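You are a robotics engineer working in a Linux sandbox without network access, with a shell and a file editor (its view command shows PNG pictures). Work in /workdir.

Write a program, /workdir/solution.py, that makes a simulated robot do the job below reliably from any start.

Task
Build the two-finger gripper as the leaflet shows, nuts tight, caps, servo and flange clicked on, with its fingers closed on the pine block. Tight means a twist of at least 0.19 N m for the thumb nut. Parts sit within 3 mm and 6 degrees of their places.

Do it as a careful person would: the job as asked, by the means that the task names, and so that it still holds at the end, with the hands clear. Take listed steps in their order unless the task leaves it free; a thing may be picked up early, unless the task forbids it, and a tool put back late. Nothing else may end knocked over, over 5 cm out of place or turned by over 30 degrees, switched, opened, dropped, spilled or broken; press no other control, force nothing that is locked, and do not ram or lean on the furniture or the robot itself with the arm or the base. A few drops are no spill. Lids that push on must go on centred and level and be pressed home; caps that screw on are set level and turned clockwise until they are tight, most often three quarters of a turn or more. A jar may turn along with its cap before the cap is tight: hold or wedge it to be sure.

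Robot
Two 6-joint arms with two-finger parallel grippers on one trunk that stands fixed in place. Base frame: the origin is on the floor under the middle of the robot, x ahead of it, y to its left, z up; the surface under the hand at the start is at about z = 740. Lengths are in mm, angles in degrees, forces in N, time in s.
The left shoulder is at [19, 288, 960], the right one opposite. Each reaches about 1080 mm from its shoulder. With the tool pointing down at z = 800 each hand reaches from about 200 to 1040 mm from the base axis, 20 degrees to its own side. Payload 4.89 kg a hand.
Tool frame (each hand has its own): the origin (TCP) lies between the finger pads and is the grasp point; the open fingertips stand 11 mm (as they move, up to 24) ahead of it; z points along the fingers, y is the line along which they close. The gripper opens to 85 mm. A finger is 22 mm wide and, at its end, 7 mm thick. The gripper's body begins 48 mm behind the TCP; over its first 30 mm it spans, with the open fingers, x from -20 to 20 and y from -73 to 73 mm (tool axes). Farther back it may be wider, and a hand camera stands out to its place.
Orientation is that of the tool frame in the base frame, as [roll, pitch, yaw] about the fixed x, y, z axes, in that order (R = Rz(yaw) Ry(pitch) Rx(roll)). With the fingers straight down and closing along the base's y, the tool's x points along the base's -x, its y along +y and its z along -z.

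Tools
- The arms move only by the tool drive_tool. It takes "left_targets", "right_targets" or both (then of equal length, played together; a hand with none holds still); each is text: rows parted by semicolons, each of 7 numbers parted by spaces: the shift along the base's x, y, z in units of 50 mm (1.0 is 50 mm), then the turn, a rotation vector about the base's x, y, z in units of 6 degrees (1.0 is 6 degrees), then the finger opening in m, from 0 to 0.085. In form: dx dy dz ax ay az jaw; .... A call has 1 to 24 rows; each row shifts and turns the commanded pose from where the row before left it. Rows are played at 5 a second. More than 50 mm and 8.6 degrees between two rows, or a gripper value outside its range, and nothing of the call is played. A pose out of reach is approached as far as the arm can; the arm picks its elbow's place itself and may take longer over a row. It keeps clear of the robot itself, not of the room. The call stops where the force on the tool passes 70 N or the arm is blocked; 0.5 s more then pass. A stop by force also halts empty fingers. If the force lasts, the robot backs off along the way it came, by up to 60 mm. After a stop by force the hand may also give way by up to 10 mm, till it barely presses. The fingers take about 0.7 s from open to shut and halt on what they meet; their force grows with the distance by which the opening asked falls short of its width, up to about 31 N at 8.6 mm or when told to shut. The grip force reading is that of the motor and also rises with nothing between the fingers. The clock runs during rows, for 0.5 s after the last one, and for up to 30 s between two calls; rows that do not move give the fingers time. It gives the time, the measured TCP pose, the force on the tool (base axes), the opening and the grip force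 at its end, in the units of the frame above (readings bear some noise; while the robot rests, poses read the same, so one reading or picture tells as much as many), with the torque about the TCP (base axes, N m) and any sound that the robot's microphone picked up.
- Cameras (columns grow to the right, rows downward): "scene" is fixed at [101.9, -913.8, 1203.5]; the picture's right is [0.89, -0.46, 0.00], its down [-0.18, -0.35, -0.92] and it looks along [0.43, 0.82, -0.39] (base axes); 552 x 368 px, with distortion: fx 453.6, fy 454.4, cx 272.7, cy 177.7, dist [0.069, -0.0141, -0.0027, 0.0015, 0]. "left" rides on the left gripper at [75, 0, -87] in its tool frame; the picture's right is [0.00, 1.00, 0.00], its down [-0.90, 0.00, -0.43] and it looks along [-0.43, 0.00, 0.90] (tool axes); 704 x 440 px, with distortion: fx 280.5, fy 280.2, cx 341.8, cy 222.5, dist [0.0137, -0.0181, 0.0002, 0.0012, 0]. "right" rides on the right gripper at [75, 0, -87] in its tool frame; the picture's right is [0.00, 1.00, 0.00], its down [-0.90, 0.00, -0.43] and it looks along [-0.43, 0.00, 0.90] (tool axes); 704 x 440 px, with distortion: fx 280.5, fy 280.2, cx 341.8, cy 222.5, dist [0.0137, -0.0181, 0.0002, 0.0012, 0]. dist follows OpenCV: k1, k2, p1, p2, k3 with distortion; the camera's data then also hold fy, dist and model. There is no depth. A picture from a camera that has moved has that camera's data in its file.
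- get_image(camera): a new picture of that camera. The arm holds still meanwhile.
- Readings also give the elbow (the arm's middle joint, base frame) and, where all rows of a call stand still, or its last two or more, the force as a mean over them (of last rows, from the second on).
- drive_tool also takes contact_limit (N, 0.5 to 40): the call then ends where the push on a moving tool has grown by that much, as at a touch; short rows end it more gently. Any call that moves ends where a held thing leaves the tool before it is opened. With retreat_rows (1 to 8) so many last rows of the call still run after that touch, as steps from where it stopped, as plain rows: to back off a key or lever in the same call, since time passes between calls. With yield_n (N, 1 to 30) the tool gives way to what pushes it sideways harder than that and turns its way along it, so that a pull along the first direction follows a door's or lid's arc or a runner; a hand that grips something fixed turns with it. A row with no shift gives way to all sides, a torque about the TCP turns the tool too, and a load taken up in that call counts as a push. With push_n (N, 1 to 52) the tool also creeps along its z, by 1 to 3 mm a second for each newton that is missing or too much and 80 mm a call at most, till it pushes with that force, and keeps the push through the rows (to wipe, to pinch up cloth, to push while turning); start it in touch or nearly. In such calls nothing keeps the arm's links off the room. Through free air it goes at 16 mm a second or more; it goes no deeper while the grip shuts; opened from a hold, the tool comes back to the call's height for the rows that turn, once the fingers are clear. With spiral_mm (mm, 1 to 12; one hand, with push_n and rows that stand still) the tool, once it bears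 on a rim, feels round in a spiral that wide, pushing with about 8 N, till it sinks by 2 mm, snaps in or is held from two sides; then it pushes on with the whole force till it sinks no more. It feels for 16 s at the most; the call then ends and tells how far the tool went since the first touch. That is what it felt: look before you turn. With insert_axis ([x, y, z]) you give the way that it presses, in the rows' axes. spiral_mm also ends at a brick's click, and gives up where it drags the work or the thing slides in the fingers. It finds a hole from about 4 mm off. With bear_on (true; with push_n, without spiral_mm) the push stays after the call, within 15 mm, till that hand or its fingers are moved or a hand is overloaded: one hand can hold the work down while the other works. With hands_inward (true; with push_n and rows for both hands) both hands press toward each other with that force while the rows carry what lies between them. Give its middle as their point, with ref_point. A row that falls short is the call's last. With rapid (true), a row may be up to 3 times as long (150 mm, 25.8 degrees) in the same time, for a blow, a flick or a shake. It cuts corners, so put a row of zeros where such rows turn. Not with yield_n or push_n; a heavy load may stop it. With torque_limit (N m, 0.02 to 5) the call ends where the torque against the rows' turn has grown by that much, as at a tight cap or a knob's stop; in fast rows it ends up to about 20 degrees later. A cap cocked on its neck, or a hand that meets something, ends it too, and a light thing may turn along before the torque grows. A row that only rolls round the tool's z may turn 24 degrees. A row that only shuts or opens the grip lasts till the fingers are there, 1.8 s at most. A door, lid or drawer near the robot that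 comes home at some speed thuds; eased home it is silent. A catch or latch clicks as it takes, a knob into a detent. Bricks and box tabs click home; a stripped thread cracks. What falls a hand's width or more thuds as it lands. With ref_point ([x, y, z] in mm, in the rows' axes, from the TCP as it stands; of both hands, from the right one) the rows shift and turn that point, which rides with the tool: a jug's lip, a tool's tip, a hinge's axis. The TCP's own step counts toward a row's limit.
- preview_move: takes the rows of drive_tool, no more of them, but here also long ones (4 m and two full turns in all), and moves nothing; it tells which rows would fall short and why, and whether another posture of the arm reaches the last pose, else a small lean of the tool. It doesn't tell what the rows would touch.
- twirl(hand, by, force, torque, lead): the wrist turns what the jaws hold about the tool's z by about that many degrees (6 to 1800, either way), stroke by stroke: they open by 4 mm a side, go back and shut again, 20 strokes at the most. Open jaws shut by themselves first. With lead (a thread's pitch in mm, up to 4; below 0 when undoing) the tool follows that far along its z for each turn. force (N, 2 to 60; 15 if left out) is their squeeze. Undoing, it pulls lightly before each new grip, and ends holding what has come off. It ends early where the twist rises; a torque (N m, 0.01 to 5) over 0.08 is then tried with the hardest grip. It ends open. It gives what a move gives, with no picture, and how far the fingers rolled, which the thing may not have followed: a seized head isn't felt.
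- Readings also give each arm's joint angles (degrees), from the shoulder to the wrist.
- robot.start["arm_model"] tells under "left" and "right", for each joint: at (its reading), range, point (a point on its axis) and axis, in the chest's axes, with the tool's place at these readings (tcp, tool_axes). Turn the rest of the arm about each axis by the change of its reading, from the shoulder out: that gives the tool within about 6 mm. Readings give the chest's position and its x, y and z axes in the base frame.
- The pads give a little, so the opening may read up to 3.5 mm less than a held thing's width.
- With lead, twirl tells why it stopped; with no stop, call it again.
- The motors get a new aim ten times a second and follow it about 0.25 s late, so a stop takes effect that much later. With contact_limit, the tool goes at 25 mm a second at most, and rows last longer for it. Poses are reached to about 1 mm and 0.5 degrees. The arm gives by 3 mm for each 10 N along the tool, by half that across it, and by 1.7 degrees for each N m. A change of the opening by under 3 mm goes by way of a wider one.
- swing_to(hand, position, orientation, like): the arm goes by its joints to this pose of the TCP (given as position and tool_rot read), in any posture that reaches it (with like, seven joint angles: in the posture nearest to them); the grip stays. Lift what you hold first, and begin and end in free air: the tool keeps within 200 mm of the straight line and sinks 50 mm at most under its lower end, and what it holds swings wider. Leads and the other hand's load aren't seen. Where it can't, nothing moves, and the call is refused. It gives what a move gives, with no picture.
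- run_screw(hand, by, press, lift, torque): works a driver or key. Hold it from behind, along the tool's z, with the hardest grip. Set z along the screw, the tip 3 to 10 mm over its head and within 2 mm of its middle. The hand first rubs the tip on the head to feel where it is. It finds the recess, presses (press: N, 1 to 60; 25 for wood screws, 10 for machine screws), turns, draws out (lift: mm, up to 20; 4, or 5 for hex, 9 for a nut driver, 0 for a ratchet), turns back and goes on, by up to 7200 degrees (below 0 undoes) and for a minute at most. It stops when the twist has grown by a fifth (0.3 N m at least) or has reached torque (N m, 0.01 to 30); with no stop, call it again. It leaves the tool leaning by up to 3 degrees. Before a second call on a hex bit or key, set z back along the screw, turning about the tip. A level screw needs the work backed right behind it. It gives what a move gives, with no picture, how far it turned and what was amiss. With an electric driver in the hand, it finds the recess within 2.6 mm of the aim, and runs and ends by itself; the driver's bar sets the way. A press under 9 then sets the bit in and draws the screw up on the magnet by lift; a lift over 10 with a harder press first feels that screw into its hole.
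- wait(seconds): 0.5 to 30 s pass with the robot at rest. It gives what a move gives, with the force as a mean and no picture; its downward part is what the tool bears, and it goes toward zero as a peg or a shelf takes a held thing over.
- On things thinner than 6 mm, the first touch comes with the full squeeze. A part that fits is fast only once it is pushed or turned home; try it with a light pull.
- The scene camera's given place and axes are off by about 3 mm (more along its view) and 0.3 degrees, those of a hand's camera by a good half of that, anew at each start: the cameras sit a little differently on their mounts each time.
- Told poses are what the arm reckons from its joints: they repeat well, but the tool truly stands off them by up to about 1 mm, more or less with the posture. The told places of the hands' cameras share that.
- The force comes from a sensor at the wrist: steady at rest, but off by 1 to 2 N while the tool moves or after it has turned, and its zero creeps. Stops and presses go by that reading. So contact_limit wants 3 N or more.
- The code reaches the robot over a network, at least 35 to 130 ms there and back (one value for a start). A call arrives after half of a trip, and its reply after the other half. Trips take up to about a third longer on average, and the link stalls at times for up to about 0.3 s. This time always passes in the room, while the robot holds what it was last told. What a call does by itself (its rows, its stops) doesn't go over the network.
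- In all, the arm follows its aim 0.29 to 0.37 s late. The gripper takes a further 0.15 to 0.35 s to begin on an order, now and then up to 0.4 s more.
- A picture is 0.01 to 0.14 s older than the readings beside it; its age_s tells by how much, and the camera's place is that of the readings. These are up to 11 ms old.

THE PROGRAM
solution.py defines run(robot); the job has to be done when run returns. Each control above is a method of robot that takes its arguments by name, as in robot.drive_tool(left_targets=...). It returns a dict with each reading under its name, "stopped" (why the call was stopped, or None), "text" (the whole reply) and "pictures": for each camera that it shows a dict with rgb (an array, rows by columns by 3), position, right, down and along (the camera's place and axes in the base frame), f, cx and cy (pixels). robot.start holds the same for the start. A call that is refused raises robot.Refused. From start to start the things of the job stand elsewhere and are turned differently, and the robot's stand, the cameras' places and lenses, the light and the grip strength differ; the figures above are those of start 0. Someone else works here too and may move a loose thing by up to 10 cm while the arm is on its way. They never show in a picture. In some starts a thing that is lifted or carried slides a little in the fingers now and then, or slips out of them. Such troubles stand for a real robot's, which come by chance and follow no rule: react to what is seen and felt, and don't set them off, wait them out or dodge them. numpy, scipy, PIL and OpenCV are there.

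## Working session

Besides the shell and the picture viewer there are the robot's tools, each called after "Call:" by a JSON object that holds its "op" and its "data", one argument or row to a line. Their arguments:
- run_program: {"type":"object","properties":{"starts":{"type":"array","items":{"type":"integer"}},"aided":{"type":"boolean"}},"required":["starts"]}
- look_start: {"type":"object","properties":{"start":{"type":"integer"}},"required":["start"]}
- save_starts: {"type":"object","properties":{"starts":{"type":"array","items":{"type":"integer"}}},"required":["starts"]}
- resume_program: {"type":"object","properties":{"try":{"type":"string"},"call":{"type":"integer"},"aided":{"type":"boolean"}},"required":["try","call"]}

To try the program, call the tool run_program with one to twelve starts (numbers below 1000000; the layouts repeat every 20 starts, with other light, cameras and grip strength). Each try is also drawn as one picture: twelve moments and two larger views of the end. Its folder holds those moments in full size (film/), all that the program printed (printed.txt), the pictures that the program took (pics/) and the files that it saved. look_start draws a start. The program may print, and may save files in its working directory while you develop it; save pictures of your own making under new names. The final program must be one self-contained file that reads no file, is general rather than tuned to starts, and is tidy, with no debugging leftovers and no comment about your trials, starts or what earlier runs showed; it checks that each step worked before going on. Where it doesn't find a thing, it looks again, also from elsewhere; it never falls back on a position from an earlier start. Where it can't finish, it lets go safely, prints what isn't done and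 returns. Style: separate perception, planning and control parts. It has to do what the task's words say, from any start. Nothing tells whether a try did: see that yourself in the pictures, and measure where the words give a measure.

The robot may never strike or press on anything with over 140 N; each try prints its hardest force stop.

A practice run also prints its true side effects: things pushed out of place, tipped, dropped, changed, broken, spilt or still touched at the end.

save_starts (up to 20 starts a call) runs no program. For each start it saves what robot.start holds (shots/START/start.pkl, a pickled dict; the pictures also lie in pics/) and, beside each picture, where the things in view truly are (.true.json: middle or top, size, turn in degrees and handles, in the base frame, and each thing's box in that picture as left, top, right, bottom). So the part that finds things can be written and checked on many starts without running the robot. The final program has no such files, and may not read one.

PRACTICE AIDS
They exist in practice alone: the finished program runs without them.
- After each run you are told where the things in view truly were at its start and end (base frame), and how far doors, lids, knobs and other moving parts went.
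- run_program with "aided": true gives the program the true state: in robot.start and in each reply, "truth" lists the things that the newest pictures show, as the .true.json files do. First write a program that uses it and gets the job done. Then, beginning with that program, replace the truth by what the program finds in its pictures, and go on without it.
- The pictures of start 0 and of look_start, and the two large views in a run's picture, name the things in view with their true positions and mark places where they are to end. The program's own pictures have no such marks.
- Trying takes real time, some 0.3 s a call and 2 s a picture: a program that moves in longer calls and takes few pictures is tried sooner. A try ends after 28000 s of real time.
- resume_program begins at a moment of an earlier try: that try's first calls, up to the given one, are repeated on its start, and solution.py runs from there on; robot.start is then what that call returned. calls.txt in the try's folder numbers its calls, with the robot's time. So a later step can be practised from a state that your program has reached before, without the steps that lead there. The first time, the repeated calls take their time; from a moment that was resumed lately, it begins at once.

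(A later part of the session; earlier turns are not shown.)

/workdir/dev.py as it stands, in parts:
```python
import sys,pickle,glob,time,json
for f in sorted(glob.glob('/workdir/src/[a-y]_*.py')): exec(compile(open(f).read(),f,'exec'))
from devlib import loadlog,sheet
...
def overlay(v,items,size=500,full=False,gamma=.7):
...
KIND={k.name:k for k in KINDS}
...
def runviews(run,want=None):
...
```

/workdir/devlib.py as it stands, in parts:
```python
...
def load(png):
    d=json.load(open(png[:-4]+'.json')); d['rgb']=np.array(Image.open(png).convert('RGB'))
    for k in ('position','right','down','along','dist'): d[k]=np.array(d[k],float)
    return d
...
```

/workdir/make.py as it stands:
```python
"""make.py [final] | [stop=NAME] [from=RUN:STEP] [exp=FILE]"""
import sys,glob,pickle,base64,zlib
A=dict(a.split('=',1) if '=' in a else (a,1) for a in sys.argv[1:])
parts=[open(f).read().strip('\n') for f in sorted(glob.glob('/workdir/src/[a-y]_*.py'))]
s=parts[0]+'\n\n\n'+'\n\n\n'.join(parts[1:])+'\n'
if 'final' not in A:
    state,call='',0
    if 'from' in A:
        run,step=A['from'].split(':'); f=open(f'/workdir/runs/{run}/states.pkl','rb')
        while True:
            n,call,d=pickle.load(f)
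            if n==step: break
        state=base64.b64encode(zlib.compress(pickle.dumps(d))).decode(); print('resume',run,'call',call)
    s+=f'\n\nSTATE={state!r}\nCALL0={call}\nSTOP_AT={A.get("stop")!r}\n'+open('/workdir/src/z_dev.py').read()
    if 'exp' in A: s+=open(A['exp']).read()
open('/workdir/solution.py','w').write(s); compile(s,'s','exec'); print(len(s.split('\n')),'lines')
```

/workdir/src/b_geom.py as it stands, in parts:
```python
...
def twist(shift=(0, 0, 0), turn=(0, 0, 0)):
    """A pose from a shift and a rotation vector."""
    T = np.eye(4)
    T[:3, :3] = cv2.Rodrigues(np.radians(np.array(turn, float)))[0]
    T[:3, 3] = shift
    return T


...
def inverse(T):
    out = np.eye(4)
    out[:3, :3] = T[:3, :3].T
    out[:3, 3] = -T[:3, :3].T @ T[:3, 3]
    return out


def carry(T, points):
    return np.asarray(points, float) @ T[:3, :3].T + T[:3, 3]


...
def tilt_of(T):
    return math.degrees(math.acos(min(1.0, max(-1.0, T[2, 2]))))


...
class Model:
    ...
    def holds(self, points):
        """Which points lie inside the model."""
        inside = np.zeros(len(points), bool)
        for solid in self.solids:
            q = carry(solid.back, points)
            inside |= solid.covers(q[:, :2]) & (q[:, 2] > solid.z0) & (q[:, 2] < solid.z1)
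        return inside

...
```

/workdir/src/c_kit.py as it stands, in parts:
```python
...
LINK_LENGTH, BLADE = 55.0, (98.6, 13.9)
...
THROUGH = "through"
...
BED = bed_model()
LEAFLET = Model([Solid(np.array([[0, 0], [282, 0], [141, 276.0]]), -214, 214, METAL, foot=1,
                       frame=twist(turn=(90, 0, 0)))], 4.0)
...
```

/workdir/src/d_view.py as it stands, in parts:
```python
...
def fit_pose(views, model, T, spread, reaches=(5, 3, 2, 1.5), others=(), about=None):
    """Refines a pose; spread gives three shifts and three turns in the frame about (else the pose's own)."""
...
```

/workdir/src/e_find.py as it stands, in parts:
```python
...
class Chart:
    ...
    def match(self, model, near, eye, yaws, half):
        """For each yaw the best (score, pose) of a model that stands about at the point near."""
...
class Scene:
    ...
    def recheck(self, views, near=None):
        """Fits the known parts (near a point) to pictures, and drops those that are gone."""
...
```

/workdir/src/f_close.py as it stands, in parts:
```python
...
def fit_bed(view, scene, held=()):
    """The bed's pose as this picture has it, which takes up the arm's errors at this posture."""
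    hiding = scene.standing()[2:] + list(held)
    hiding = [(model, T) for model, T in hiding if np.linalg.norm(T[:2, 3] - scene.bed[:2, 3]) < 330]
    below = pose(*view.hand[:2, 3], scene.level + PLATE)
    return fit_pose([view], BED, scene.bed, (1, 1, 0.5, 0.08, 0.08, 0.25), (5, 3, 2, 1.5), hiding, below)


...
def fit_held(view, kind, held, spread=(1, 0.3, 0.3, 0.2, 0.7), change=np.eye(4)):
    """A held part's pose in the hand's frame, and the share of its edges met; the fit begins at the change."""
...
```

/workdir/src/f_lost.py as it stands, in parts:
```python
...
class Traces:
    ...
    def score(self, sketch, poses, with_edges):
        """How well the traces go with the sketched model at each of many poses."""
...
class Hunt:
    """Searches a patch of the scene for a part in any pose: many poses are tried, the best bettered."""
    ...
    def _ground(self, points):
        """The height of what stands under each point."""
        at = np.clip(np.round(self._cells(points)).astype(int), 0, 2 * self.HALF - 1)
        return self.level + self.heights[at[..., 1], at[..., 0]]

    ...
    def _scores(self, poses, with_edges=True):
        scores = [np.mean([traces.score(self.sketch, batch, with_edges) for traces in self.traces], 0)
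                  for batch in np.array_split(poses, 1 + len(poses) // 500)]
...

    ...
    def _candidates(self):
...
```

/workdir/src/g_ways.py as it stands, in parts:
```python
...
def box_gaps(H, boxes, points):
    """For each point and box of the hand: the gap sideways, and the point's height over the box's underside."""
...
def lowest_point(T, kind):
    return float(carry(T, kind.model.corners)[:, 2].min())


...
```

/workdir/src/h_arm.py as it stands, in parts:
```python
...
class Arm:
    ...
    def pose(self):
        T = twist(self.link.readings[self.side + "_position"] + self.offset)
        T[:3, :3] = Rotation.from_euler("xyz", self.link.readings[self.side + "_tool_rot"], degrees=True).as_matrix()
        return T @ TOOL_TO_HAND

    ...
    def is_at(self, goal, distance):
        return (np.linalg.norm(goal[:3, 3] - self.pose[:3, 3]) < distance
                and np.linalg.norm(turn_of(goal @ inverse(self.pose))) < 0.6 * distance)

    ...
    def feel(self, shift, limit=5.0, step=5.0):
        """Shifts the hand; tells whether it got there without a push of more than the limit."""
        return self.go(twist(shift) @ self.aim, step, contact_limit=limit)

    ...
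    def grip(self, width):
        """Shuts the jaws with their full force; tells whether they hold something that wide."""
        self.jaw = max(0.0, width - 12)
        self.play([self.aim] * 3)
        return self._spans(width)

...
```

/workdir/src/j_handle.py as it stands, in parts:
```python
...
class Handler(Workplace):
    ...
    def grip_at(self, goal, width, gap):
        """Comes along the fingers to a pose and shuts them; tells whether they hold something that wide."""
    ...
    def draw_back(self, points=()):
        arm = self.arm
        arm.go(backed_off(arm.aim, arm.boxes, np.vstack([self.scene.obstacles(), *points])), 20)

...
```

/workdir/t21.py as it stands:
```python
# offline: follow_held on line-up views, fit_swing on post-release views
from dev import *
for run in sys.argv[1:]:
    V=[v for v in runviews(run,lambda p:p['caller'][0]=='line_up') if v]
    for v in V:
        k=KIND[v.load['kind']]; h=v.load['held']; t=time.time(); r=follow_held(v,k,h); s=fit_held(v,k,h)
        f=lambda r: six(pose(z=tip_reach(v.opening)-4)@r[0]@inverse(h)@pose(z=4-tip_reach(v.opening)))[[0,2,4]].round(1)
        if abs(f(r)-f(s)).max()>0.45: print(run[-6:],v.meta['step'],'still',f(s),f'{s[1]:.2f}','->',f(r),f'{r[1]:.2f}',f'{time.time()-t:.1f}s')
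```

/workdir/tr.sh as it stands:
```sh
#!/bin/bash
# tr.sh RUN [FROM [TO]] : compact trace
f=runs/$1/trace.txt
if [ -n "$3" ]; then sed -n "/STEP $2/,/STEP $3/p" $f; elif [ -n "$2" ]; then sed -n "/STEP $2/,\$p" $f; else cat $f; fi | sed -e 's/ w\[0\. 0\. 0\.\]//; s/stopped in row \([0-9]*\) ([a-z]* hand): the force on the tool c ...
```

```bash
cd /workdir; export OMP_NUM_THREADS=1; cat > t23.py <<'E'
# helper: get the hunt case k of a run
from dev import *
import re,itertools
def hunts(run):
    looks=[];H=[]
    for l in open(f'runs/{run}/trace.txt'):
        m=re.match(r'\s*\d+ LOOK (\d+)',l)
        if m: looks.append(int(m[1]))
        m=re.match(r'\s*hunt (.*) site \[(.*?)\] -> \[(.*?)\].*tilt (\d+) low (\S+) grade (\S+)',l)
        if m: H.append((m[1],np.array(m[2].split(),float),np.array(m[3].split(),float),int(m[4]),float(m[5]),float(m[6]),looks[-4:]))
    return H
def case(run,k):
    h=hunts(run)[k]
    c=itertools.count(); V=[v for v in runviews(run,lambda p:next(c) in h[6]) if v]; S=V[-1].scene
    if np.linalg.norm(h[1]-carry(S.bed,BED.middle)[:2])<BED.radius:
        for v in V:
            b,s=fit_bed(v,S)
            if s>.4: v.place=S.bed@inverse(b)@v.place
    S.recheck(V,h[1]); return S,V,KIND[h[0]],h[1]
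if __name__=='__main__':
    rows=[]
    for a in sys.argv[1:]:
        run,k=a.split(':'); S,V,kind,site=case(run,int(k)); h=Hunt(S,V,kind,site); C=h._candidates(); model=kind.model
        fits=[fit_pose(V,model,T,(2,2,2,5,5,5),(3,2,1.5),h.beside,T@twist(model.middle)) for T in C]
        for T0,(T,s) in zip(C,fits): print(a,carry(T,model.middle).round(0),f't{tilt_of(T):.0f} l{lowest_point(T,kind)-S.level:.1f} sc0 {h._scores(T0[None])[0]:.2f} sc {h._scores(T[None])[0]:.2f} sup {s:.2f}')
        T=min([f[0] for f in fits],key=lambda T:np.linalg.norm(carry(T,model.middle)[:2]-site)//40)
        rows.append(np.hstack([overlay(v,[(model,T,h.beside)],330) for v in V]))
    Image.fromarray(np.vstack(rows)).save('tmp/a.png')
E
python t23.py 019_start4:20 019_start4:12 019_start4:16; W=150 ./tr.sh 019_start4 | sed -n '/DROP flange/,/STEP servo/p' | grep -E "DROP|TROUBLE|^ hunt|rest"  | cut -c1-130
```

```text
019_start4:20 [ 604. -448.  753.] t1 l-2.1 sc0 0.12 sc 0.09 sup 0.17
019_start4:20 [ 618. -439.  746.] t84 l-3.0 sc0 0.09 sc 0.02 sup 0.21
019_start4:20 [ 788. -289.  766.] t165 l10.7 sc0 0.04 sc 0.04 sup 0.56
019_start4:20 [ 786. -284.  765.] t160 l10.8 sc0 0.04 sc 0.03 sup 0.60
019_start4:20 [ 790. -282.  756.] t164 l2.4 sc0 0.04 sc 0.03 sup 0.46
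019_start4:20 [ 806. -296.  774.] t51 l14.4 sc0 0.04 sc 0.03 sup 0.48
019_start4:20 [ 757. -327.  778.] t114 l2.4 sc0 0.04 sc 0.03 sup 0.32
019_start4:20 [ 802. -290.  761.] t45 l3.4 sc0 0.03 sc 0.03 sup 0.42
019_start4:12 [ 752. -180.  772.] t16 l0.5 sc0 0.16 sc 0.15 sup 0.37
019_start4:12 [ 766. -179.  772.] t83 l6.6 sc0 0.15 sc 0.14 sup 0.41
019_start4:12 [ 759. -181.  775.] t32 l0.7 sc0 0.15 sc 0.15 sup 0.32
019_start4:12 [ 752. -180.  771.] t12 l0.7 sc0 0.15 sc 0.14 sup 0.36
019_start4:12 [ 766. -181.  777.] t75 l8.3 sc0 0.15 sc 0.14 sup 0.24
019_start4:12 [ 758. -185.  772.] t95 l7.9 sc0 0.15 sc 0.14 sup 0.24
019_start4:12 [ 756. -185.  769.] t94 l5.0 sc0 0.14 sc 0.14 sup 0.24
019_start4:12 [ 747. -179.  768.] t8 l0.7 sc0 0.14 sc 0.14 sup 0.31
019_start4:16 [733.  19. 768.] t53 l-4.5 sc0 0.14 sc 0.12 sup 0.26
019_start4:16 [730. -15. 773.] t18 l5.5 sc0 0.12 sc 0.12 sup 0.24
019_start4:16 [731.  -1. 771.] t17 l3.9 sc0 0.12 sc 0.11 sup 0.25
019_start4:16 [731.  18. 772.] t31 l-0.3 sc0 0.12 sc 0.11 sup 0.26
019_start4:16 [736.  -3. 770.] t137 l7.0 sc0 0.12 sc 0.12 sup 0.31
019_start4:16 [731.  -6. 772.] t23 l2.1 sc0 0.12 sc 0.11 sup 0.22
019_start4:16 [733. -12. 770.] t35 l-2.8 sc0 0.11 sc 0.08 sup 0.21
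019_start4:16 [731.  14. 772.] t26 l0.8 sc0 0.11 sc 0.10 sup 0.22
DROP flange [175.66 22.13 64.92]
TROUBLE 486 the flange has slipped
 hunt flange site [ 623.92 -330.92] -> [ 619.25 -354.55 765.04] bed [295. 24.8 26.12] tilt 0 low -0.0 grade 0.35
 hunt flange site [ 616.45 -365.66] -> [ 623.63 -361.29 764.97] bed [301.73 29.19 26.06] tilt 0 low 0.0 grade 0.48
 hunt flange site [595.01 -99.5 ] -> [731.3 25.01 772.62] bed [-84.81 136.01 33.7 ] tilt 52 low 0.3 grade 0.05
 hunt flange site [ 594.75 -219.5 ] -> [ 619.04 -355.71 765.54] bed [296.16 24.6 26.63] tilt 0 low 0.5 grade 0.38
 hunt flange site [ 619.04 -355.71] -> [ 616.15 -360.51 765.04] bed [300.96 21.71 26.13] tilt 0 low 0.0 grade 0.65
```

View /workdir/tmp/a.png

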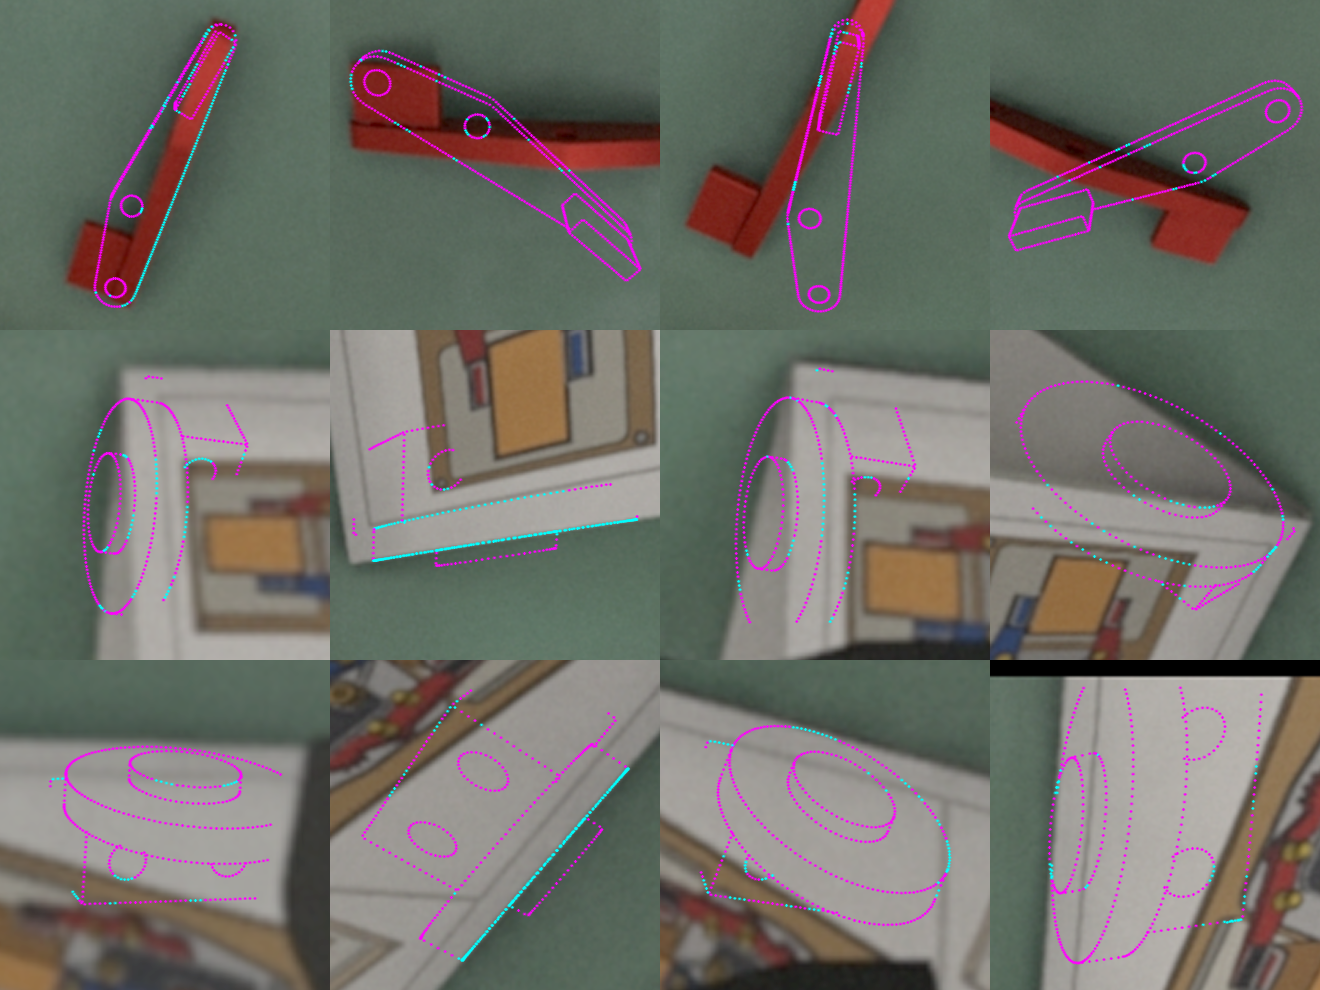

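```bash
cd /workdir; export OMP_NUM_THREADS=1; cat > ed.py <<'E'
def sub(f,a,b):
    f='/workdir/src/'+f+'.py'; s=open(f).read(); assert s.count(a)==1,(f,s.count(a),a); open(f,'w').write(s.replace(a,b))
E
grep -n "def holds" -A12 src/b_geom.py | head -40
python - <<'E'
from ed import sub
sub('f_lost','''        scores = [np.mean([traces.score(self.sketch, batch, with_edges) for traces in self.traces], 0)
                  for batch in np.array_split(poses, 1 + len(poses) // 500)]
        sunk = self.level - 1.5 - (poses[:, 2, :3] @ self.sketch.points.T).min(1) - poses[:, 2, 3]
        return np.concatenate(scores) - 0.05 * sunk.clip(0)
''','''        scores = [np.mean([traces.score(self.sketch, batch, with_edges) for traces in self.traces], 0)
                  - (self._unlikeliness(batch) if with_edges else 0)
                  for batch in np.array_split(poses, 1 + len(poses) // 500)]
        return np.concatenate(scores)

    def _unlikeliness(self, poses):
        """A cost for poses that sink into the table, hang in the air or stand inside the leaflet."""
        feet = self.sketch.points[::2] @ poses[:, :3, :3].transpose(0, 2, 1) + poses[:, None, :3, 3]
        sunk = self.level - feet[..., 2].min(1)
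        afloat = (feet[..., 2] - self._ground(feet)).min(1)
        inside = LEAFLET.holds(carry(inverse(self.leaflet), feet.mean(1)))
        return 0.05 * (sunk - 1.5).clip(0) + 0.01 * (afloat - 8).clip(0) + 0.5 * inside
''')
sub('f_lost','''        self.random = np.random.default_rng(0)
''','''        self.leaflet, self.random = scene.leaflet, np.random.default_rng(0)
''')
sub('f_lost','''        grades = (self._scores(poses) + supports) / 2 - (0.5 - supports).clip(0)
''','''        grades = np.sqrt(self._scores(poses).clip(0) * supports) - (0.5 - supports).clip(0)
''')
E
(python t22.py 019_start4 11 12 22 23 25 27 28 30 > tmp/h1.txt 2>&1; for n in 8 6; do python t22.py 019_start$n; done >> tmp/h1.txt 2>&1 ) & python t22.py 019_start5 > tmp/h2.txt 2>&1; wait; cat tmp/h1.txt tmp/h2.txt
```

```text
223:    def holds(self, points):
224-        """Which points lie inside the model."""
225-        inside = np.zeros(len(points), bool)
226-        for solid in self.solids:
227-            q = carry(solid.back, points)
228-            inside |= solid.covers(q[:, :2]) & (q[:, 2] > solid.z0) & (q[:, 2] < solid.z1)
229-        return inside
230-
231-    def seen_from(self, eye):
232-        """Indices and weights of the edge samples that show from a point of the model's frame."""
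233-        sight = eye - self.points
234-        a, b = (self.n1 * sight).sum(1) > 0, (self.n2 * sight).sum(1) > 0
235-        weight = np.where(a != b, self.as_outline, self.as_crease * a)
4 11 flange old t51 l-4.2 g-0.03 | new d8 t52 l0.2 g0.03 16s
4 12 flange old t15 l0.6 g0.13 | new d114 t48 l-3.1 g0.10 16s
4 22 red finger old t39 l9.0 g0.33 | new d75 t44 l6.1 g0.13 17s
4 23 red finger old t153 l46.6 g0.35 | new d14 t159 l57.9 g0.13 18s
4 25 red finger old t145 l8.7 g0.23 | new d20 t126 l6.5 g0.06 17s
4 27 red finger old t45 l3.0 g0.34 | new d75 t163 l1.5 g0.16 16s
4 28 red finger old t153 l49.3 g0.27 | new d22 t161 l40.7 g0.10 16s
4 30 red finger old t26 l20.3 g0.3 | new d29 t81 l4.3 g0.13 16s
019_start4 8 done
8 5 thumb nut old t10 l-4.4 g0.84 | new d4 t177 l0.5 g0.82 13s
8 6 thumb nut old t4 l-5.2 g0.79 | new d5 t179 l-0.1 g0.77 14s
8 10 thumb nut old t4 l-5.4 g0.79 | new d5 t179 l-0.5 g0.76 15s
019_start8 8 done
6 5 thumb nut old t100 l-2.8 g0.27 | new d8 t11 l-1.6 g0.45 14s
019_start6 12 done
5 2 drive pinion old t1 l0.3 g0.25 | new d1 t12 l-2.1 g0.32 18s
019_start5 25 done
```

```bash
cd /workdir; export OMP_NUM_THREADS=1; (python t21.py 017_start0 017_start1 017_start3 017_start4 019_start5 019_start4 > tmp/h1.txt 2>&1) & python t21.py 017_start5 017_start6 017_start7 017_start8 019_start6 019_start8 > tmp/h2.txt 2>&1; wait; cat tmp/h1.txt tmp/h2.txt | sed -e 's/start//; s/  */ /g; s/ [0-9.]*s$//' | cut -c1-110
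```

```text
0 front thumb nut still [ 0.1 0. -0.2] 0.73 -> [-0. 0.2 -0.8] 0.75
0 blue finger still [0.1 0.6 4. ] 0.56 -> [0. 0.3 7.5] 0.88
0 blue finger still [-0.4 0.6 4.1] 0.61 -> [-0. -0.4 7.2] 0.89
0 rear red cap still [-0.1 -0. 0.1] 0.74 -> [-0. -0.1 0.6] 0.75
0 front red cap still [-0.2 -0. 0.1] 0.76 -> [-0. -0.3 1.1] 0.79
0 rear blue cap still [-0. -0. 0.1] 0.78 -> [ 0. -0.2 0.9] 0.80
0 front blue cap still [-0.2 -0. 0.1] 0.75 -> [ 0. -0.5 3.4] 0.79
0 red pad still [-0.2 -0.1 -0.1] 0.74 -> [ 0.1 -0.5 -1.4] 0.76
0 red pad still [-1.1 -0.2 -0. ] 0.57 -> [ 0. -3.7 -1. ] 0.78
0 red pad still [-1.6 -0.4 0.5] 0.51 -> [ 0.1 -1.1 8.3] 0.75
0 red pad still [ 0. -0. -0.1] 0.73 -> [ 0.1 -0.2 -1. ] 0.75
0 blue pad still [ 0.1 -0.2 0. ] 0.71 -> [ 0.1 -0.3 -1.1] 0.73
1 red gear link still [0.3 0.1 0.3] 0.09 -> [-0. -0.1 4.2] 0.12
1 red gear link still [0.5 0. 0. ] 0.09 -> [-0. 0.7 4.1] 0.12
1 rear red cap still [-0.2 0. 0.2] 0.69 -> [-0. -0.3 3.5] 0.75
1 front red cap still [-1.8 -0.1 0.1] 0.69 -> [-0. -2.9 3.6] 0.68
1 front red cap still [-0.1 -0. 0.1] 0.67 -> [ 0. -0.4 3.4] 0.72
1 front red cap still [ 0. -0. 0.1] 0.67 -> [ 0. -0.2 3.3] 0.71
1 front red cap still [-0.3 -0. 0.1] 0.69 -> [ 0. -0.6 3.4] 0.75
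1 rear blue cap still [-0.1 -0. 0.1] 0.77 -> [ 0. -0.2 1.1] 0.79
1 front blue cap still [-0.3 -0. 0.1] 0.73 -> [-0. -0.4 3.6] 0.76
1 red pad still [ 0. -0.1 -0.1] 0.72 -> [ 0. -0.2 -0.7] 0.74
1 blue pad still [ 0.1 -0.2 -1. ] 0.77 -> [ 0.1 -0.3 -1.6] 0.78
3 red gear link still [ 0.2 -0.5 -0.3] 0.68 -> [ 0.2 -1.4 0.6] 0.70
3 blue gear link still [-0.1 -0.5 -2.3] 0.79 -> [ 0. -0.3 -3.3] 0.79
3 servo still [-0.1 -0. 0.4] 0.59 -> [-0.1 -0.6 2.4] 0.61
3 rear red cap still [-0.1 -0. 0.1] 0.76 -> [ 0. -0.3 3.1] 0.79
3 front red cap still [-0.1 0. 0.2] 0.74 -> [-0. -0.2 1.1] 0.77
3 rear blue cap still [-0.3 -0. 0.1] 0.67 -> [ 0. -0.6 3.7] 0.72
3 front blue cap still [-0.4 -0. 0.1] 0.68 -> [-0. -0.7 3.7] 0.75
3 red pad still [ 0.1 -0.1 -0.1] 0.75 -> [ 0.1 -0.3 -1.2] 0.77
3 blue pad still [ 0. -0. -0.2] 0.74 -> [ 0.1 -0.2 -1.1] 0.75
4 blue finger still [ 0.1 -0.4 0.5] 0.72 -> [ 0.1 -1.2 0.7] 0.74
4 rear red cap still [0.2 0. 0.1] 0.64 -> [-0. -0.2 3.6] 0.67
4 front red cap still [-0.3 -0. 0.1] 0.67 -> [ 0. -0.6 3.8] 0.73
4 rear blue cap still [-0.3 -0. 0. ] 0.63 -> [ 0. -0.5 3.7] 0.69
4 front blue cap still [-0.2 -0. 0. ] 0.66 -> [ 0. -0.5 4. ] 0.68
4 blue pad still [ 0.2 -0.2 -0. ] 0.69 -> [ 0.1 -0.4 -1.3] 0.71
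5 red plain link still [ 0.4 -0.2 -0.2] 0.57 -> [ 0. -0.7 1.2] 0.59
5 red finger still [ 0.3 -0. 0.2] 0.46 -> [ 0. 0.6 -4.1] 0.51
5 rear red cap still [1.6 0.1 0. ] 0.59 -> [0. 2.3 0.3] 0.60
5 front red cap still [-0.1 0. 0.1] 0.70 -> [-0. -0.1 0.8] 0.71
5 rear blue cap still [-0.5 -0.1 0.1] 0.71 -> [-0. -0.9 3.7] 0.77
5 front blue cap still [-0.3 -0. 0.1] 0.70 -> [ 0. -0.6 3.8] 0.76
5 red pad still [-1.1 -0. -0.4] 0.18 -> [-0. -0.9 -3.1] 0.24
5 red pad still [ 0.2 -0.2 0.2] 0.64 -> [ 0.1 -0.5 -1.2] 0.65
5 blue pad still [ 0.1 -0.3 0.1] 0.63 -> [ 0.1 -0.5 -0.8] 0.65
4 rear thumb nut still [-0. -0.1 0.2] 0.63 -> [ 0. -0.2 1.1] 0.64
4 front thumb nut still [-0.5 -0.1 0.1] 0.63 -> [ 0. -0.8 4.1] 0.67
5 blue gear link still [-0.2 -0.6 -3.2] 0.76 -> [ 0. -0.5 -4.6] 0.79
5 blue plain link still [-0.2 -0.2 -0.5] 0.51 -> [ 0.1 -0.6 -1.5] 0.54
5 red finger still [ 0.1 -0.6 -0.1] 0.70 -> [ 0. -2.4 -2.4] 0.75
5 blue finger still [-0.1 -0.5 -2.2] 0.84 -> [-0.4 -0.3 -3.2] 0.86
5 rear red cap still [ 0.2 -0. 0.1] 0.69 -> [0. 0.1 0.7] 0.70
5 front red cap still [0.3 0. 0.1] 0.69 -> [-0. 0.4 0.8] 0.70
5 rear blue cap still [-0.2 -0. 0.1] 0.70 -> [ 0. -0.5 3.8] 0.74
5 front blue cap still [-0. -0. 0.1] 0.74 -> [-0. -0.4 3.6] 0.76
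5 red pad still [ 0.2 -0.3 0.3] 0.68 -> [ 0.1 -0.7 -1.6] 0.71
5 red pad still [ 0.1 -0.2 0.2] 0.71 -> [ 0.1 -0.7 -1.8] 0.74
5 blue pad still [ 0.1 -0.1 -0.1] 0.74 -> [ 0.1 -0.2 -0.9] 0.75
6 front thumb nut still [ 0. 0. -0.3] 0.77 -> [ 0. 0.2 -1.1] 0.81
6 servo still [0. 0. 0.5] 0.56 -> [-0. -0.4 4. ] 0.63
6 rear red cap still [-0.2 -0. 0.1] 0.76 -> [ 0.1 -0.5 3.1] 0.80
6 rear blue cap still [-0.1 -0. 0.1] 0.74 -> [ 0.1 -0.4 2.9] 0.77
6 front blue cap still [-0.1 -0. 0.1] 0.76 -> [-0. -0.4 3.5] 0.81
7 blue gear link still [-0.1 -0.5 -2.6] 0.75 -> [ 0. -0.4 -3.4] 0.76
7 rear thumb nut still [-1.7 -0.2 0.1] 0.61 -> [ 0. -2.7 -0.2] 0.72
7 flange still [ 0.1 -0.1 0.2] 0.59 -> [ 0.2 -0.7 0.6] 0.61
7 rear red cap still [-0.2 -0. 0.1] 0.68 -> [ 0. -0.4 3.7] 0.76
7 front red cap still [-0.3 -0. 0.1] 0.70 -> [ 0. -0.5 3.6] 0.78
7 rear blue cap still [-0.2 -0. 0.1] 0.72 -> [ 0. -0.3 3.4] 0.77
7 front blue cap still [-0.1 -0. 0.1] 0.74 -> [-0. -0.4 3.7] 0.78
7 red pad still [-0.2 -0.1 -0.1] 0.76 -> [ 0. -0.5 -0.7] 0.77
7 blue pad still [ 0.2 -0.2 -0. ] 0.72 -> [ 0.1 -0.3 -1.4] 0.73
8 red plain link still [ 0. -0.1 0.3] 0.71 -> [ 0. -0.4 0.9] 0.72
8 front thumb nut still [ 0. 0. -0.3] 0.78 -> [-0. 0.2 -0.9] 0.80
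8 servo still [-0.2 0. 0.9] 0.61 -> [-0.2 -0.3 2.6] 0.64
8 blue finger still [ 0. -0.2 -0.4] 0.85 -> [-0.2 -0. -0.9] 0.86
8 rear red cap still [-0.1 -0. 0.1] 0.74 -> [-0. -0.6 3.5] 0.78
8 front red cap still [ 0.1 -0. 0.1] 0.77 -> [0. 0.1 0.6] 0.77
8 rear blue cap still [-0.2 -0. 0.1] 0.73 -> [ 0. -0.4 3.2] 0.78
8 front blue cap still [-0.2 -0. 0.1] 0.71 -> [ 0. -0.3 3.3] 0.77
8 blue pad still [-0.1 -0.1 -0.1] 0.67 -> [ 0.1 -0.4 -1.1] 0.69
6 servo still [0.2 0. 0.2] 0.55 -> [-0. -0.2 4.1] 0.63
6 rear red cap still [-0.1 -0. 0.1] 0.75 -> [-0. -0.1 0.9] 0.77
6 front red cap still [0. 0. 0.2] 0.78 -> [-0. 0. 0.9] 0.79
6 front blue cap still [-0.1 -0.1 0.1] 0.75 -> [ 0. -0.4 0.7] 0.78
6 red pad still [ 0.1 -0.1 0.2] 0.71 -> [ 0.1 -0.1 1.3] 0.72
6 pine block still [ 0.3 -0.1 0.3] 0.75 -> [ 0.1 -0.3 -0.3] 0.76
8 red plain link still [-0.3 0.1 0.3] 0.77 -> [-0.1 -0.5 1.4] 0.78
```

```bash
cd /workdir; export OMP_NUM_THREADS=1; python - <<'E'
from ed import sub
sub('f_close','''        return fit[1] - 0.06 * max(0, abs(change[0, 3]) - 0.4) - 0.012 * abs(change[2, 3]) - 0.003 * tilt_of(change)
''','''        aside, down = np.abs(change[[0, 2], 3])
        return fit[1] - 0.06 * max(0, aside - 0.4) - 0.012 * down - 0.04 * min(tilt_of(change), 3)
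''')
sub('c_kit','''                [(*boss, 5, side * 8.85, 25.2), (*blade, 21, 0, 7), (60, side * 12, 5, THROUGH, 10)])''',
'''                [(*boss, 5, side * 8.85, 25.2), (*blade, 21, 0, 7), (*blade, 16, THROUGH, 32)]
                + [(x, side * y, 5, THROUGH, 10) for x, y in ((60, 11), (37, 9), (12, 3))])''')
sub('c_kit','''                [(39, 0, 5, 0, 16), (50, 0, 5, 0, 16), (LINK_LENGTH, 0, 19, None, 8), (36, 0, 5, THROUGH, 10)])''',
'''                [(39, 0, 5, 0, 16), (50, 0, 5, 0, 16), (LINK_LENGTH, 0, 19, None, 8)]
                + [(x, y, 5, THROUGH, 10) for x, y in ((36, 0), (-14, 0), (0, 14), (0, -14))])''')
sub('c_kit','''(27.5, 0, 5, 90, 71), (28, 0, 5, THROUGH, 10)])''','''(27.5, 0, 5, 90, 71), (28, 0, 5, THROUGH, 10), (6, 0, 5, THROUGH, 10)])''')
sub('g_ways','''    """The least gap sideways that the hand keeps as it comes along its fingers to a pose."""
    gap, over = box_gaps(H, boxes, points)
    return float(gap[over > -0.7].min(initial=50))
''','''    """The least gap sideways that the hand keeps as it comes along its fingers to a pose.

    Below 0 it is how far short of the pose the hand would be stopped.
    """
    gap, over = box_gaps(H, boxes, points)
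    return float(np.where(gap > 0, gap, -0.7 - over)[over > -0.7].min(initial=50))
''')
sub('g_ways','''    return 0.5 * max(0.0, 6 - gap) ** 2 + (60 if gap < 1 else 0) + (200 if gap <= 0 else 0)
''','''    return 280 - 5 * gap if gap <= 0 else 0.5 * max(0.0, 6 - gap) ** 2 + (60 if gap < 1 else 0)
''')
sub('j_handle','''    def grip_at(self, goal, width, gap):
        """Comes along the fingers to a pose and shuts them; tells whether they hold something that wide."""''',
'''    def grip_at(self, goal, width, gap, slack=3.0):
        """Comes along the fingers to a pose, or slack short of it; tells whether they then grip that width."""''')
sub('j_handle','''        if arm.is_at(goal, 3) and arm.grip(width):''','''        if arm.is_at(goal, slack) and arm.grip(width):''')
sub('j_handle','''self.grip_at(pick.hand, grasp.width, pick.gap)''','''self.grip_at(pick.hand, grasp.width, pick.gap, 3 if pick.direct else 7)''')
sub('j_handle','''        """Opens the jaws and draws the hand back; gives the place of the part."""''',
'''        """Opens the jaws and draws back, tipping a part that leans the way the hand does; gives its place."""''')
sub('j_handle','''        self.draw_back(carry(T, load.kind.model.points))
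''','''        if tilt_of(T) > 20:
            arm.feel(np.append(14 * arm.aim[:2, 2], 0))
        self.draw_back(carry(T, load.kind.model.points))
''')
E
grep -n "room(" src/*.py | cut -c1-150
(python t21.py 017_start0 017_start1 017_start3 017_start4 019_start5 019_start4 > tmp/h1.txt 2>&1) & python t21.py 017_start5 017_start6 017_start7 017_start8 019_start6 019_start8 > tmp/h2.txt 2>&1; wait; cat tmp/h1.txt tmp/h2.txt | sed -e 's/start//; s/  */ /g; s/ [0-9.]*s$//' | cut -c1-110
```

```text
src/g_ways.py:74:def room(H, boxes, points):
src/g_xgrasp.py:64:            if room(grasp.pinch @ pose(z=tip_reach(width)), hand_boxes(width + 4, width + 4), own) > 0:
src/g_xgrasp.py:90:            options.append((crowding(room(H, boxes, points)) + strain, spin))
src/g_xgrasp.py:138:            tight, gap = min((crowding(room(H, grasp.boxes(gap), points)) + cost, gap) for gap, cost in gaps)
src/g_xgrasp.py:180:                    tight = crowding(room(H, boxes, nearby(points, H[:2, 3], 330)) - 6)
src/g_xgrasp.py:197:            tight = sum(crowding(room(H, grasp.boxes(4), points)) for H in (path[0], path[-1]))
0 blue plain link still [ 0.4 -0.1 -0.5] 0.67 -> [ 0.2 -0.6 0.1] 0.67
0 blue finger still [-0.1 -0.1 -0.6] 0.86 -> [ 0. -0.7 -0.1] 0.86
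0 blue finger still [0.1 0.6 4. ] 0.56 -> [0. 0.3 7.5] 0.88
0 blue finger still [-0.4 0.6 4.1] 0.61 -> [-0. -0.4 7.2] 0.89
0 red pad still [-1.1 -0.2 -0. ] 0.57 -> [ 0. -3.7 -1. ] 0.78
0 red pad still [-1.6 -0.4 0.5] 0.51 -> [ 0. -2.3 -0. ] 0.70
1 blue finger still [-0.1 -0.2 -0.5] 0.82 -> [ 0. -0.7 -0.2] 0.82
1 blue pad still [ 0.1 -0.2 -1. ] 0.77 -> [ 0.6 -0.9 -0.6] 0.78
3 red finger still [-0.2 -0.3 -1.3] 0.83 -> [ 0. -2. -0.3] 0.83
4 blue gear link still [ 0.1 -0.2 -0.5] 0.70 -> [ 0.1 -0.7 0.1] 0.70
4 red finger still [-0.3 -0.2 -0.8] 0.81 -> [ 0. -1. -0.2] 0.82
4 blue finger still [ 0.1 -0.4 0.5] 0.72 -> [ 0.1 -1.2 0.2] 0.73
5 blue finger still [-0.4 -0.2 -0.9] 0.86 -> [ 0.2 -1.1 -0.1] 0.87
5 rear red cap still [1.6 0.1 0. ] 0.59 -> [0. 2.3 0.3] 0.60
5 red pad still [-1.1 -0. -0.4] 0.18 -> [ 0.2 -1.2 -0.3] 0.18
4 blue gear link still [ 0.2 -0.2 -0.7] 0.70 -> [ 0.2 -1. -0. ] 0.69
4 front thumb nut still [-0.5 -0.1 0.1] 0.63 -> [ 0. -0.8 -0. ] 0.64
5 blue gear link still [-0.2 -0.6 -3.2] 0.76 -> [ 0. -0.5 -4.6] 0.79
5 blue plain link still [-0.2 -0.2 -0.5] 0.51 -> [-0. -0.9 -0.3] 0.52
5 blue finger still [-0.1 -0.5 -2.2] 0.84 -> [ 0.6 -2.5 -0.8] 0.85
6 front thumb nut still [ 0. 0. -0.3] 0.77 -> [ 0. 0.2 -1.1] 0.81
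6 blue finger still [ 0. -0.1 -0.4] 0.85 -> [ 0.2 -0.5 0.1] 0.86
7 rear thumb nut still [-1.7 -0.2 0.1] 0.61 -> [ 0. -2.7 -0.2] 0.72
8 red finger still [-0. -0.2 -0.6] 0.88 -> [ 0.2 -0.9 -0.1] 0.87
8 blue finger still [ 0. -0.2 -0.4] 0.85 -> [ 0.2 -0.6 0.1] 0.85
6 red finger still [-0.3 -0.1 -0.7] 0.87 -> [ 0.2 -0.8 -0.1] 0.86
6 blue finger still [-0.1 -0.1 -0.7] 0.87 -> [ 0.2 -0.8 -0. ] 0.87
6 front blue cap still [-0.1 -0.1 0.1] 0.75 -> [ 0. -0.4 0.7] 0.78
6 pine block still [ 0.3 -0.1 0.3] 0.75 -> [ 0.1 -0.3 -0.3] 0.76
```

```bash
cd /workdir; export OMP_NUM_THREADS=1; python - <<'E'
from ed import sub
sub('f_close','''        aside, down = np.abs(change[[0, 2], 3])
        return fit[1] - 0.06 * max(0, aside - 0.4) - 0.012 * down - 0.04 * min(tilt_of(change), 3)

''','''        aside, down = np.abs(change[[0, 2], 3])
        pivot = tilt_of(fit[0] @ inverse(still[0]))
        return fit[1] - 0.06 * max(0, aside - 0.4) - 0.012 * down - 0.04 * min(pivot, 3)

    still = fit_held(view, kind, held)
''')
sub('f_close','max([fit_held(view, kind, held), *fits], key=merit)','max([still, *fits], key=merit)')
E
(python t21.py 017_start0 017_start1 017_start3 017_start4 019_start5 019_start4 > tmp/h1.txt 2>&1) & python t21.py 017_start5 017_start6 017_start7 017_start8 019_start6 019_start8 > tmp/h2.txt 2>&1; wait; cat tmp/h1.txt tmp/h2.txt | sed -e 's/start//; s/  */ /g; s/ [0-9.]*s$//' | cut -c1-110; cat src/z_dev.py | sed -n 1,109p | cut -c1-210
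```

```text
0 blue finger still [0.1 0.6 4. ] 0.56 -> [0. 0.3 7.5] 0.88
0 blue finger still [-0.4 0.6 4.1] 0.61 -> [-0. -0.2 6.9] 0.88
0 red pad still [-1.1 -0.2 -0. ] 0.57 -> [ 0. -3.7 -1. ] 0.78
0 red pad still [-1.6 -0.4 0.5] 0.51 -> [ 0. -2.3 -0. ] 0.70
4 blue finger still [ 0.1 -0.4 0.5] 0.72 -> [ 0.5 -2. 0.4] 0.75
5 rear red cap still [1.6 0.1 0. ] 0.59 -> [0. 2.3 0.3] 0.60
5 red pad still [-1.1 -0. -0.4] 0.18 -> [ 0.2 -1.2 -0.3] 0.18
4 front thumb nut still [-0.5 -0.1 0.1] 0.63 -> [ 0. -0.8 -0. ] 0.64
5 blue finger still [-0.1 -0.5 -2.2] 0.84 -> [ 0.3 -1.3 -2.1] 0.86
6 front thumb nut still [ 0. 0. -0.3] 0.77 -> [ 0. 0.2 -1.1] 0.81
7 rear thumb nut still [-1.7 -0.2 0.1] 0.61 -> [ 0. -2.7 -0.2] 0.72
6 front blue cap still [-0.1 -0.1 0.1] 0.75 -> [ 0. -0.4 0.7] 0.78
# ---- development tail (not part of the final program)
import pickle, time, traceback, base64, zlib, sys
np.set_printoptions(precision=2, suppress=True, linewidth=220)
class Dev:
    f = None; views = []; calls = CALL0; step = ''; b = None; t0 = time.time()
def dlog(*a):
    if Dev.f is None: Dev.f = open('trace.txt', 'w')
    print(*a, file=Dev.f, flush=True)
def six(T): return np.append(T[:3, 3], turn_of(T))
def dump_state(b):
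    s = b.scene
    return dict(arm=b.arm.side, load=b.arm.load and {**b.arm.load.__dict__, 'kind': b.arm.load.kind.name},
                arms={k: {x: y for x, y in a.__dict__.items() if x not in ('link', 'reach', 'load')} for k, a in b.arms.items()},
                extra={k: v for k, v in b.__dict__.items() if k not in ('link', 'arms', 'arm', 'scene', 'load', 'lost')},
                scene=s and {**s.__dict__, 'loose': [{**t.__dict__, 'kind': t.kind.name} for t in s.loose],
                             'mounted': {n: {**t.__dict__, 'kind': t.kind.name} for n, t in s.mounted.items()}})
def _obj(cls, d):
    o = cls.__new__(cls); o.__dict__.update(d)
    if 'kind' in d: o.kind = {k.name: k for k in KINDS}[d['kind']]
    return o
def load_scene(d):
    s = _obj(Scene, d); s.loose = [_obj(Thing, t) for t in s.loose]; s.mounted = {n: _obj(Thing, t) for n, t in s.mounted.items()}
    return s
class Tap:
    def __init__(s, robot): s.robot = robot; s.start = robot.start; s.Refused = robot.Refused
    def __getattr__(s, name):
        def call(**k):
            r = getattr(s.robot, name)(**k); Dev.calls += 1
            if name == 'get_image':
                Dev.pic = r['pictures'][k['camera']]; return r
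            h = k.get('hand') or ('left' if 'left_targets' in k else 'right' if 'right_targets' in k else Dev.b.arm.side)
            o = {a: b for a, b in k.items() if 'targets' not in a and a != 'hand'}; cmd = ''
            if h + '_targets' in k:
                rows = np.array([x.split() for x in k[h + '_targets'].split(';')], float)
                cmd = f"n{len(rows)} d{rows[:, :3].sum(0) * 50} w{rows[:, 3:6].sum(0) * 6} j{rows[-1, 6] * 1000:.1f}"
            if h + '_position' not in r:
                dlog('  ', Dev.calls, name, r.get('text')); return r
            known = [x for x in r if x.startswith(('left_', 'right_', 'chest')) or x in ('text', 'time_s', 'stopped', 'pictures', 'truth')]
            more = {x: r[x] for x in r if x not in known}
            txt = [l for l in r['text'].split('\n') if not l.startswith(('left_', 'right_', 'chest', 'time_s')) and 'joints allow' not in l]
            T = twist(r[h + '_position']); T[:3, :3] = Rotation.from_euler('xyz', r[h + '_tool_rot'], degrees=True).as_matrix(); T = T @ TOOL_TO_HAND
            dlog('  ', Dev.calls, f"t{r['time_s']}", h[0], name if name != 'drive_tool' else '', cmd, o or '', '->', T[:3, 3], f"y{yaw_of(T):.1f}", 'F', r[h + '_ft_force'],
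                 'M', r[h + '_moment'], 'o', r[h + '_opening'], r[h + '_gripper_force'], 'STOP' if r['stopped'] else '', ' | '.join(txt).replace('the commanded pose now lies on the row\'s line, as far along as 
            return r
        return call
def wrap_fn(owner, name, show):
    g = owner[name] if isinstance(owner, dict) else getattr(owner, name)
    def h(*a, **k):
        r = g(*a, **k); show(r, *a, **k); return r
    if isinstance(owner, dict): owner[name] = h
    else: setattr(owner, name, h)
def _look(v, arm):
    p = {k: Dev.pic[k] for k in ('f', 'fy', 'cx', 'cy', 'dist')}
    p.update(png=cv2.imencode('.png', v.rgb)[1].tobytes(), place=v.place, hand=v.hand, opening=v.opening, side=arm.side, step=Dev.step, call=Dev.calls, state=dump_state(Dev.b),
             caller=[sys._getframe(k).f_code.co_name for k in (2, 3, 4, 5)])
    with open('views.pkl', 'ab') as f: pickle.dump(p, f)
    dlog('  ', Dev.calls, 'LOOK', len(Dev.views), p['caller']); Dev.views.append(0)
def hook():
    G = globals()
    wrap_fn(Arm, 'look', _look)
    wrap_fn(G, 'calibrate', lambda r, *a: dlog('CAL', six(r[0]), six(r[1]), f'{r[2]:.2f}'))
    wrap_fn(G, 'fit_bed', lambda r, v, s, *a: dlog(' bed', six(inverse(pose(*v.hand[:2, 3], s.level)) @ r[0] @ inverse(s.bed) @ pose(*v.hand[:2, 3], s.level)), f'{r[1]:.2f}'))
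    wrap_fn(G, 'fit_mounted', lambda r, v, s, b, n, *a, **k: dlog(' mounted', n, r[0][:3, 3], f'{yaw_of(r[0]):.2f}', 'was', s.mounted[n].pose[:3, 3], f'{yaw_of(s.mounted[n].pose):.2f}', f'{r[1]:.2f}'))
    show_held = lambda tag, r, v, h: dlog(tag, six(pose(z=tip_reach(v.opening) - 4) @ r[0] @ inverse(h) @ pose(z=4 - tip_reach(v.opening))), f'{r[1]:.2f}')
    wrap_fn(G, 'fit_held', lambda r, v, k, h, *a, **kw: a or show_held(' held', r, v, h))
    wrap_fn(G, 'follow_held', lambda r, v, k, h: show_held(' followed', r, v, h))
    wrap_fn(G, 'fit_swing', lambda r, v, b, m, n, a: dlog(' swing', n[0], len(n), f'{a[0]:.1f} -> {r:.1f}'))
    wrap_fn(Hunt, 'best', lambda r, h: dlog(' hunt', h.kind.name, 'site', h.site, '->', r[1].middle, 'bed', carry(inverse(Dev.b.scene.bed), r[1].middle), f'tilt {tilt_of(r[1].pose):.0f} low {lowest_point(r[1].p
    wrap_fn(PickPlanner, 'resting_place', lambda r, *a: dlog(' rest', None if r is None else (r[:3, 3], round(tilt_of(r)))))
    wrap_fn(PickPlanner, 'best', lambda r, *a, **k: r and dlog(' pick', r.side, r.thing.middle, f'yaw {yaw_of(r.hand):.0f} tilt {tilt_of(r.hand):.0f} cost {r.cost:.1f} gap {r.gap} pinch', r.grasp.pinch[:3, 3], 
    wrap_fn(Arm, 'settle', lambda r, arm, goal, *a, **k: dlog(' settled', (goal - arm.pose)[:3, 3], turn_of(goal @ inverse(arm.pose))))
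    wrap_fn(Builder, 'line_up', lambda r, b, *a, **k: dlog(' goal', r[:3, 3] - b.arm.offset, f'{yaw_of(r):.2f} tilt {tilt_of(r):.2f}'))
    wrap_fn(Builder, 'inspect_finger', lambda r, b, c, *a: dlog(' finger', c, np.array(r)))
    init = Trouble.__init__
    def tinit(self, *a): dlog('TROUBLE', Dev.calls, *a); init(self, *a)
    Trouble.__init__ = tinit
    build = Builder.build
    def stepwise(self, steps):
        for step in steps:
            if step.name in self.scene.mounted: continue
            Dev.step = step.name
            with open('states.pkl', 'ab') as f: pickle.dump((step.name, Dev.calls, dump_state(self)), f)
            if step.name == STOP_AT: raise SystemExit
            dlog('STEP', step.name, 'call', Dev.calls, f'real {time.time() - Dev.t0:.0f} cpu {time.process_time():.0f}')
            build(self, [step])
        Dev.step = 'end'
        with open('states.pkl', 'ab') as f: pickle.dump(('end', Dev.calls, dump_state(self)), f)
        dlog('STEP end call', Dev.calls)
    Builder.build = stepwise
    binit = Builder.__init__
    def newinit(self, robot):
        Dev.b = self
        if not STATE: return binit(self, robot)
        d = pickle.loads(zlib.decompress(base64.b64decode(STATE)))
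        self.link = Link(robot); self.arms = {}; self.lost = []
        for k, a in d['arms'].items():
            self.arms[k] = _obj(Arm, a); self.arms[k].load = None; self.arms[k].link = self.link; self.arms[k].reach = Reach((60, 420 if k == 'left' else -420))
        self.arm = self.arms[d['arm']]; self.scene = load_scene(d['scene']); self.arm.load = d['load'] and _obj(Load, d['load']); self.__dict__.update(d['extra'])
        Builder.prepare = lambda self: None
    Builder.__init__ = newinit
plain_run = run
def run(robot):
    hook()
    try: (EXPERIMENT or plain_run)(Tap(robot))
    except SystemExit: pass
    except Exception:
        dlog(traceback.format_exc()); print(traceback.format_exc()[-900:])
    print('calls', Dev.calls, 'step', Dev.step, f'real {time.time() - Dev.t0:.0f}')
EXPERIMENT = None
```

```bash
cd /workdir; python make.py
```

```text
2537 lines
```

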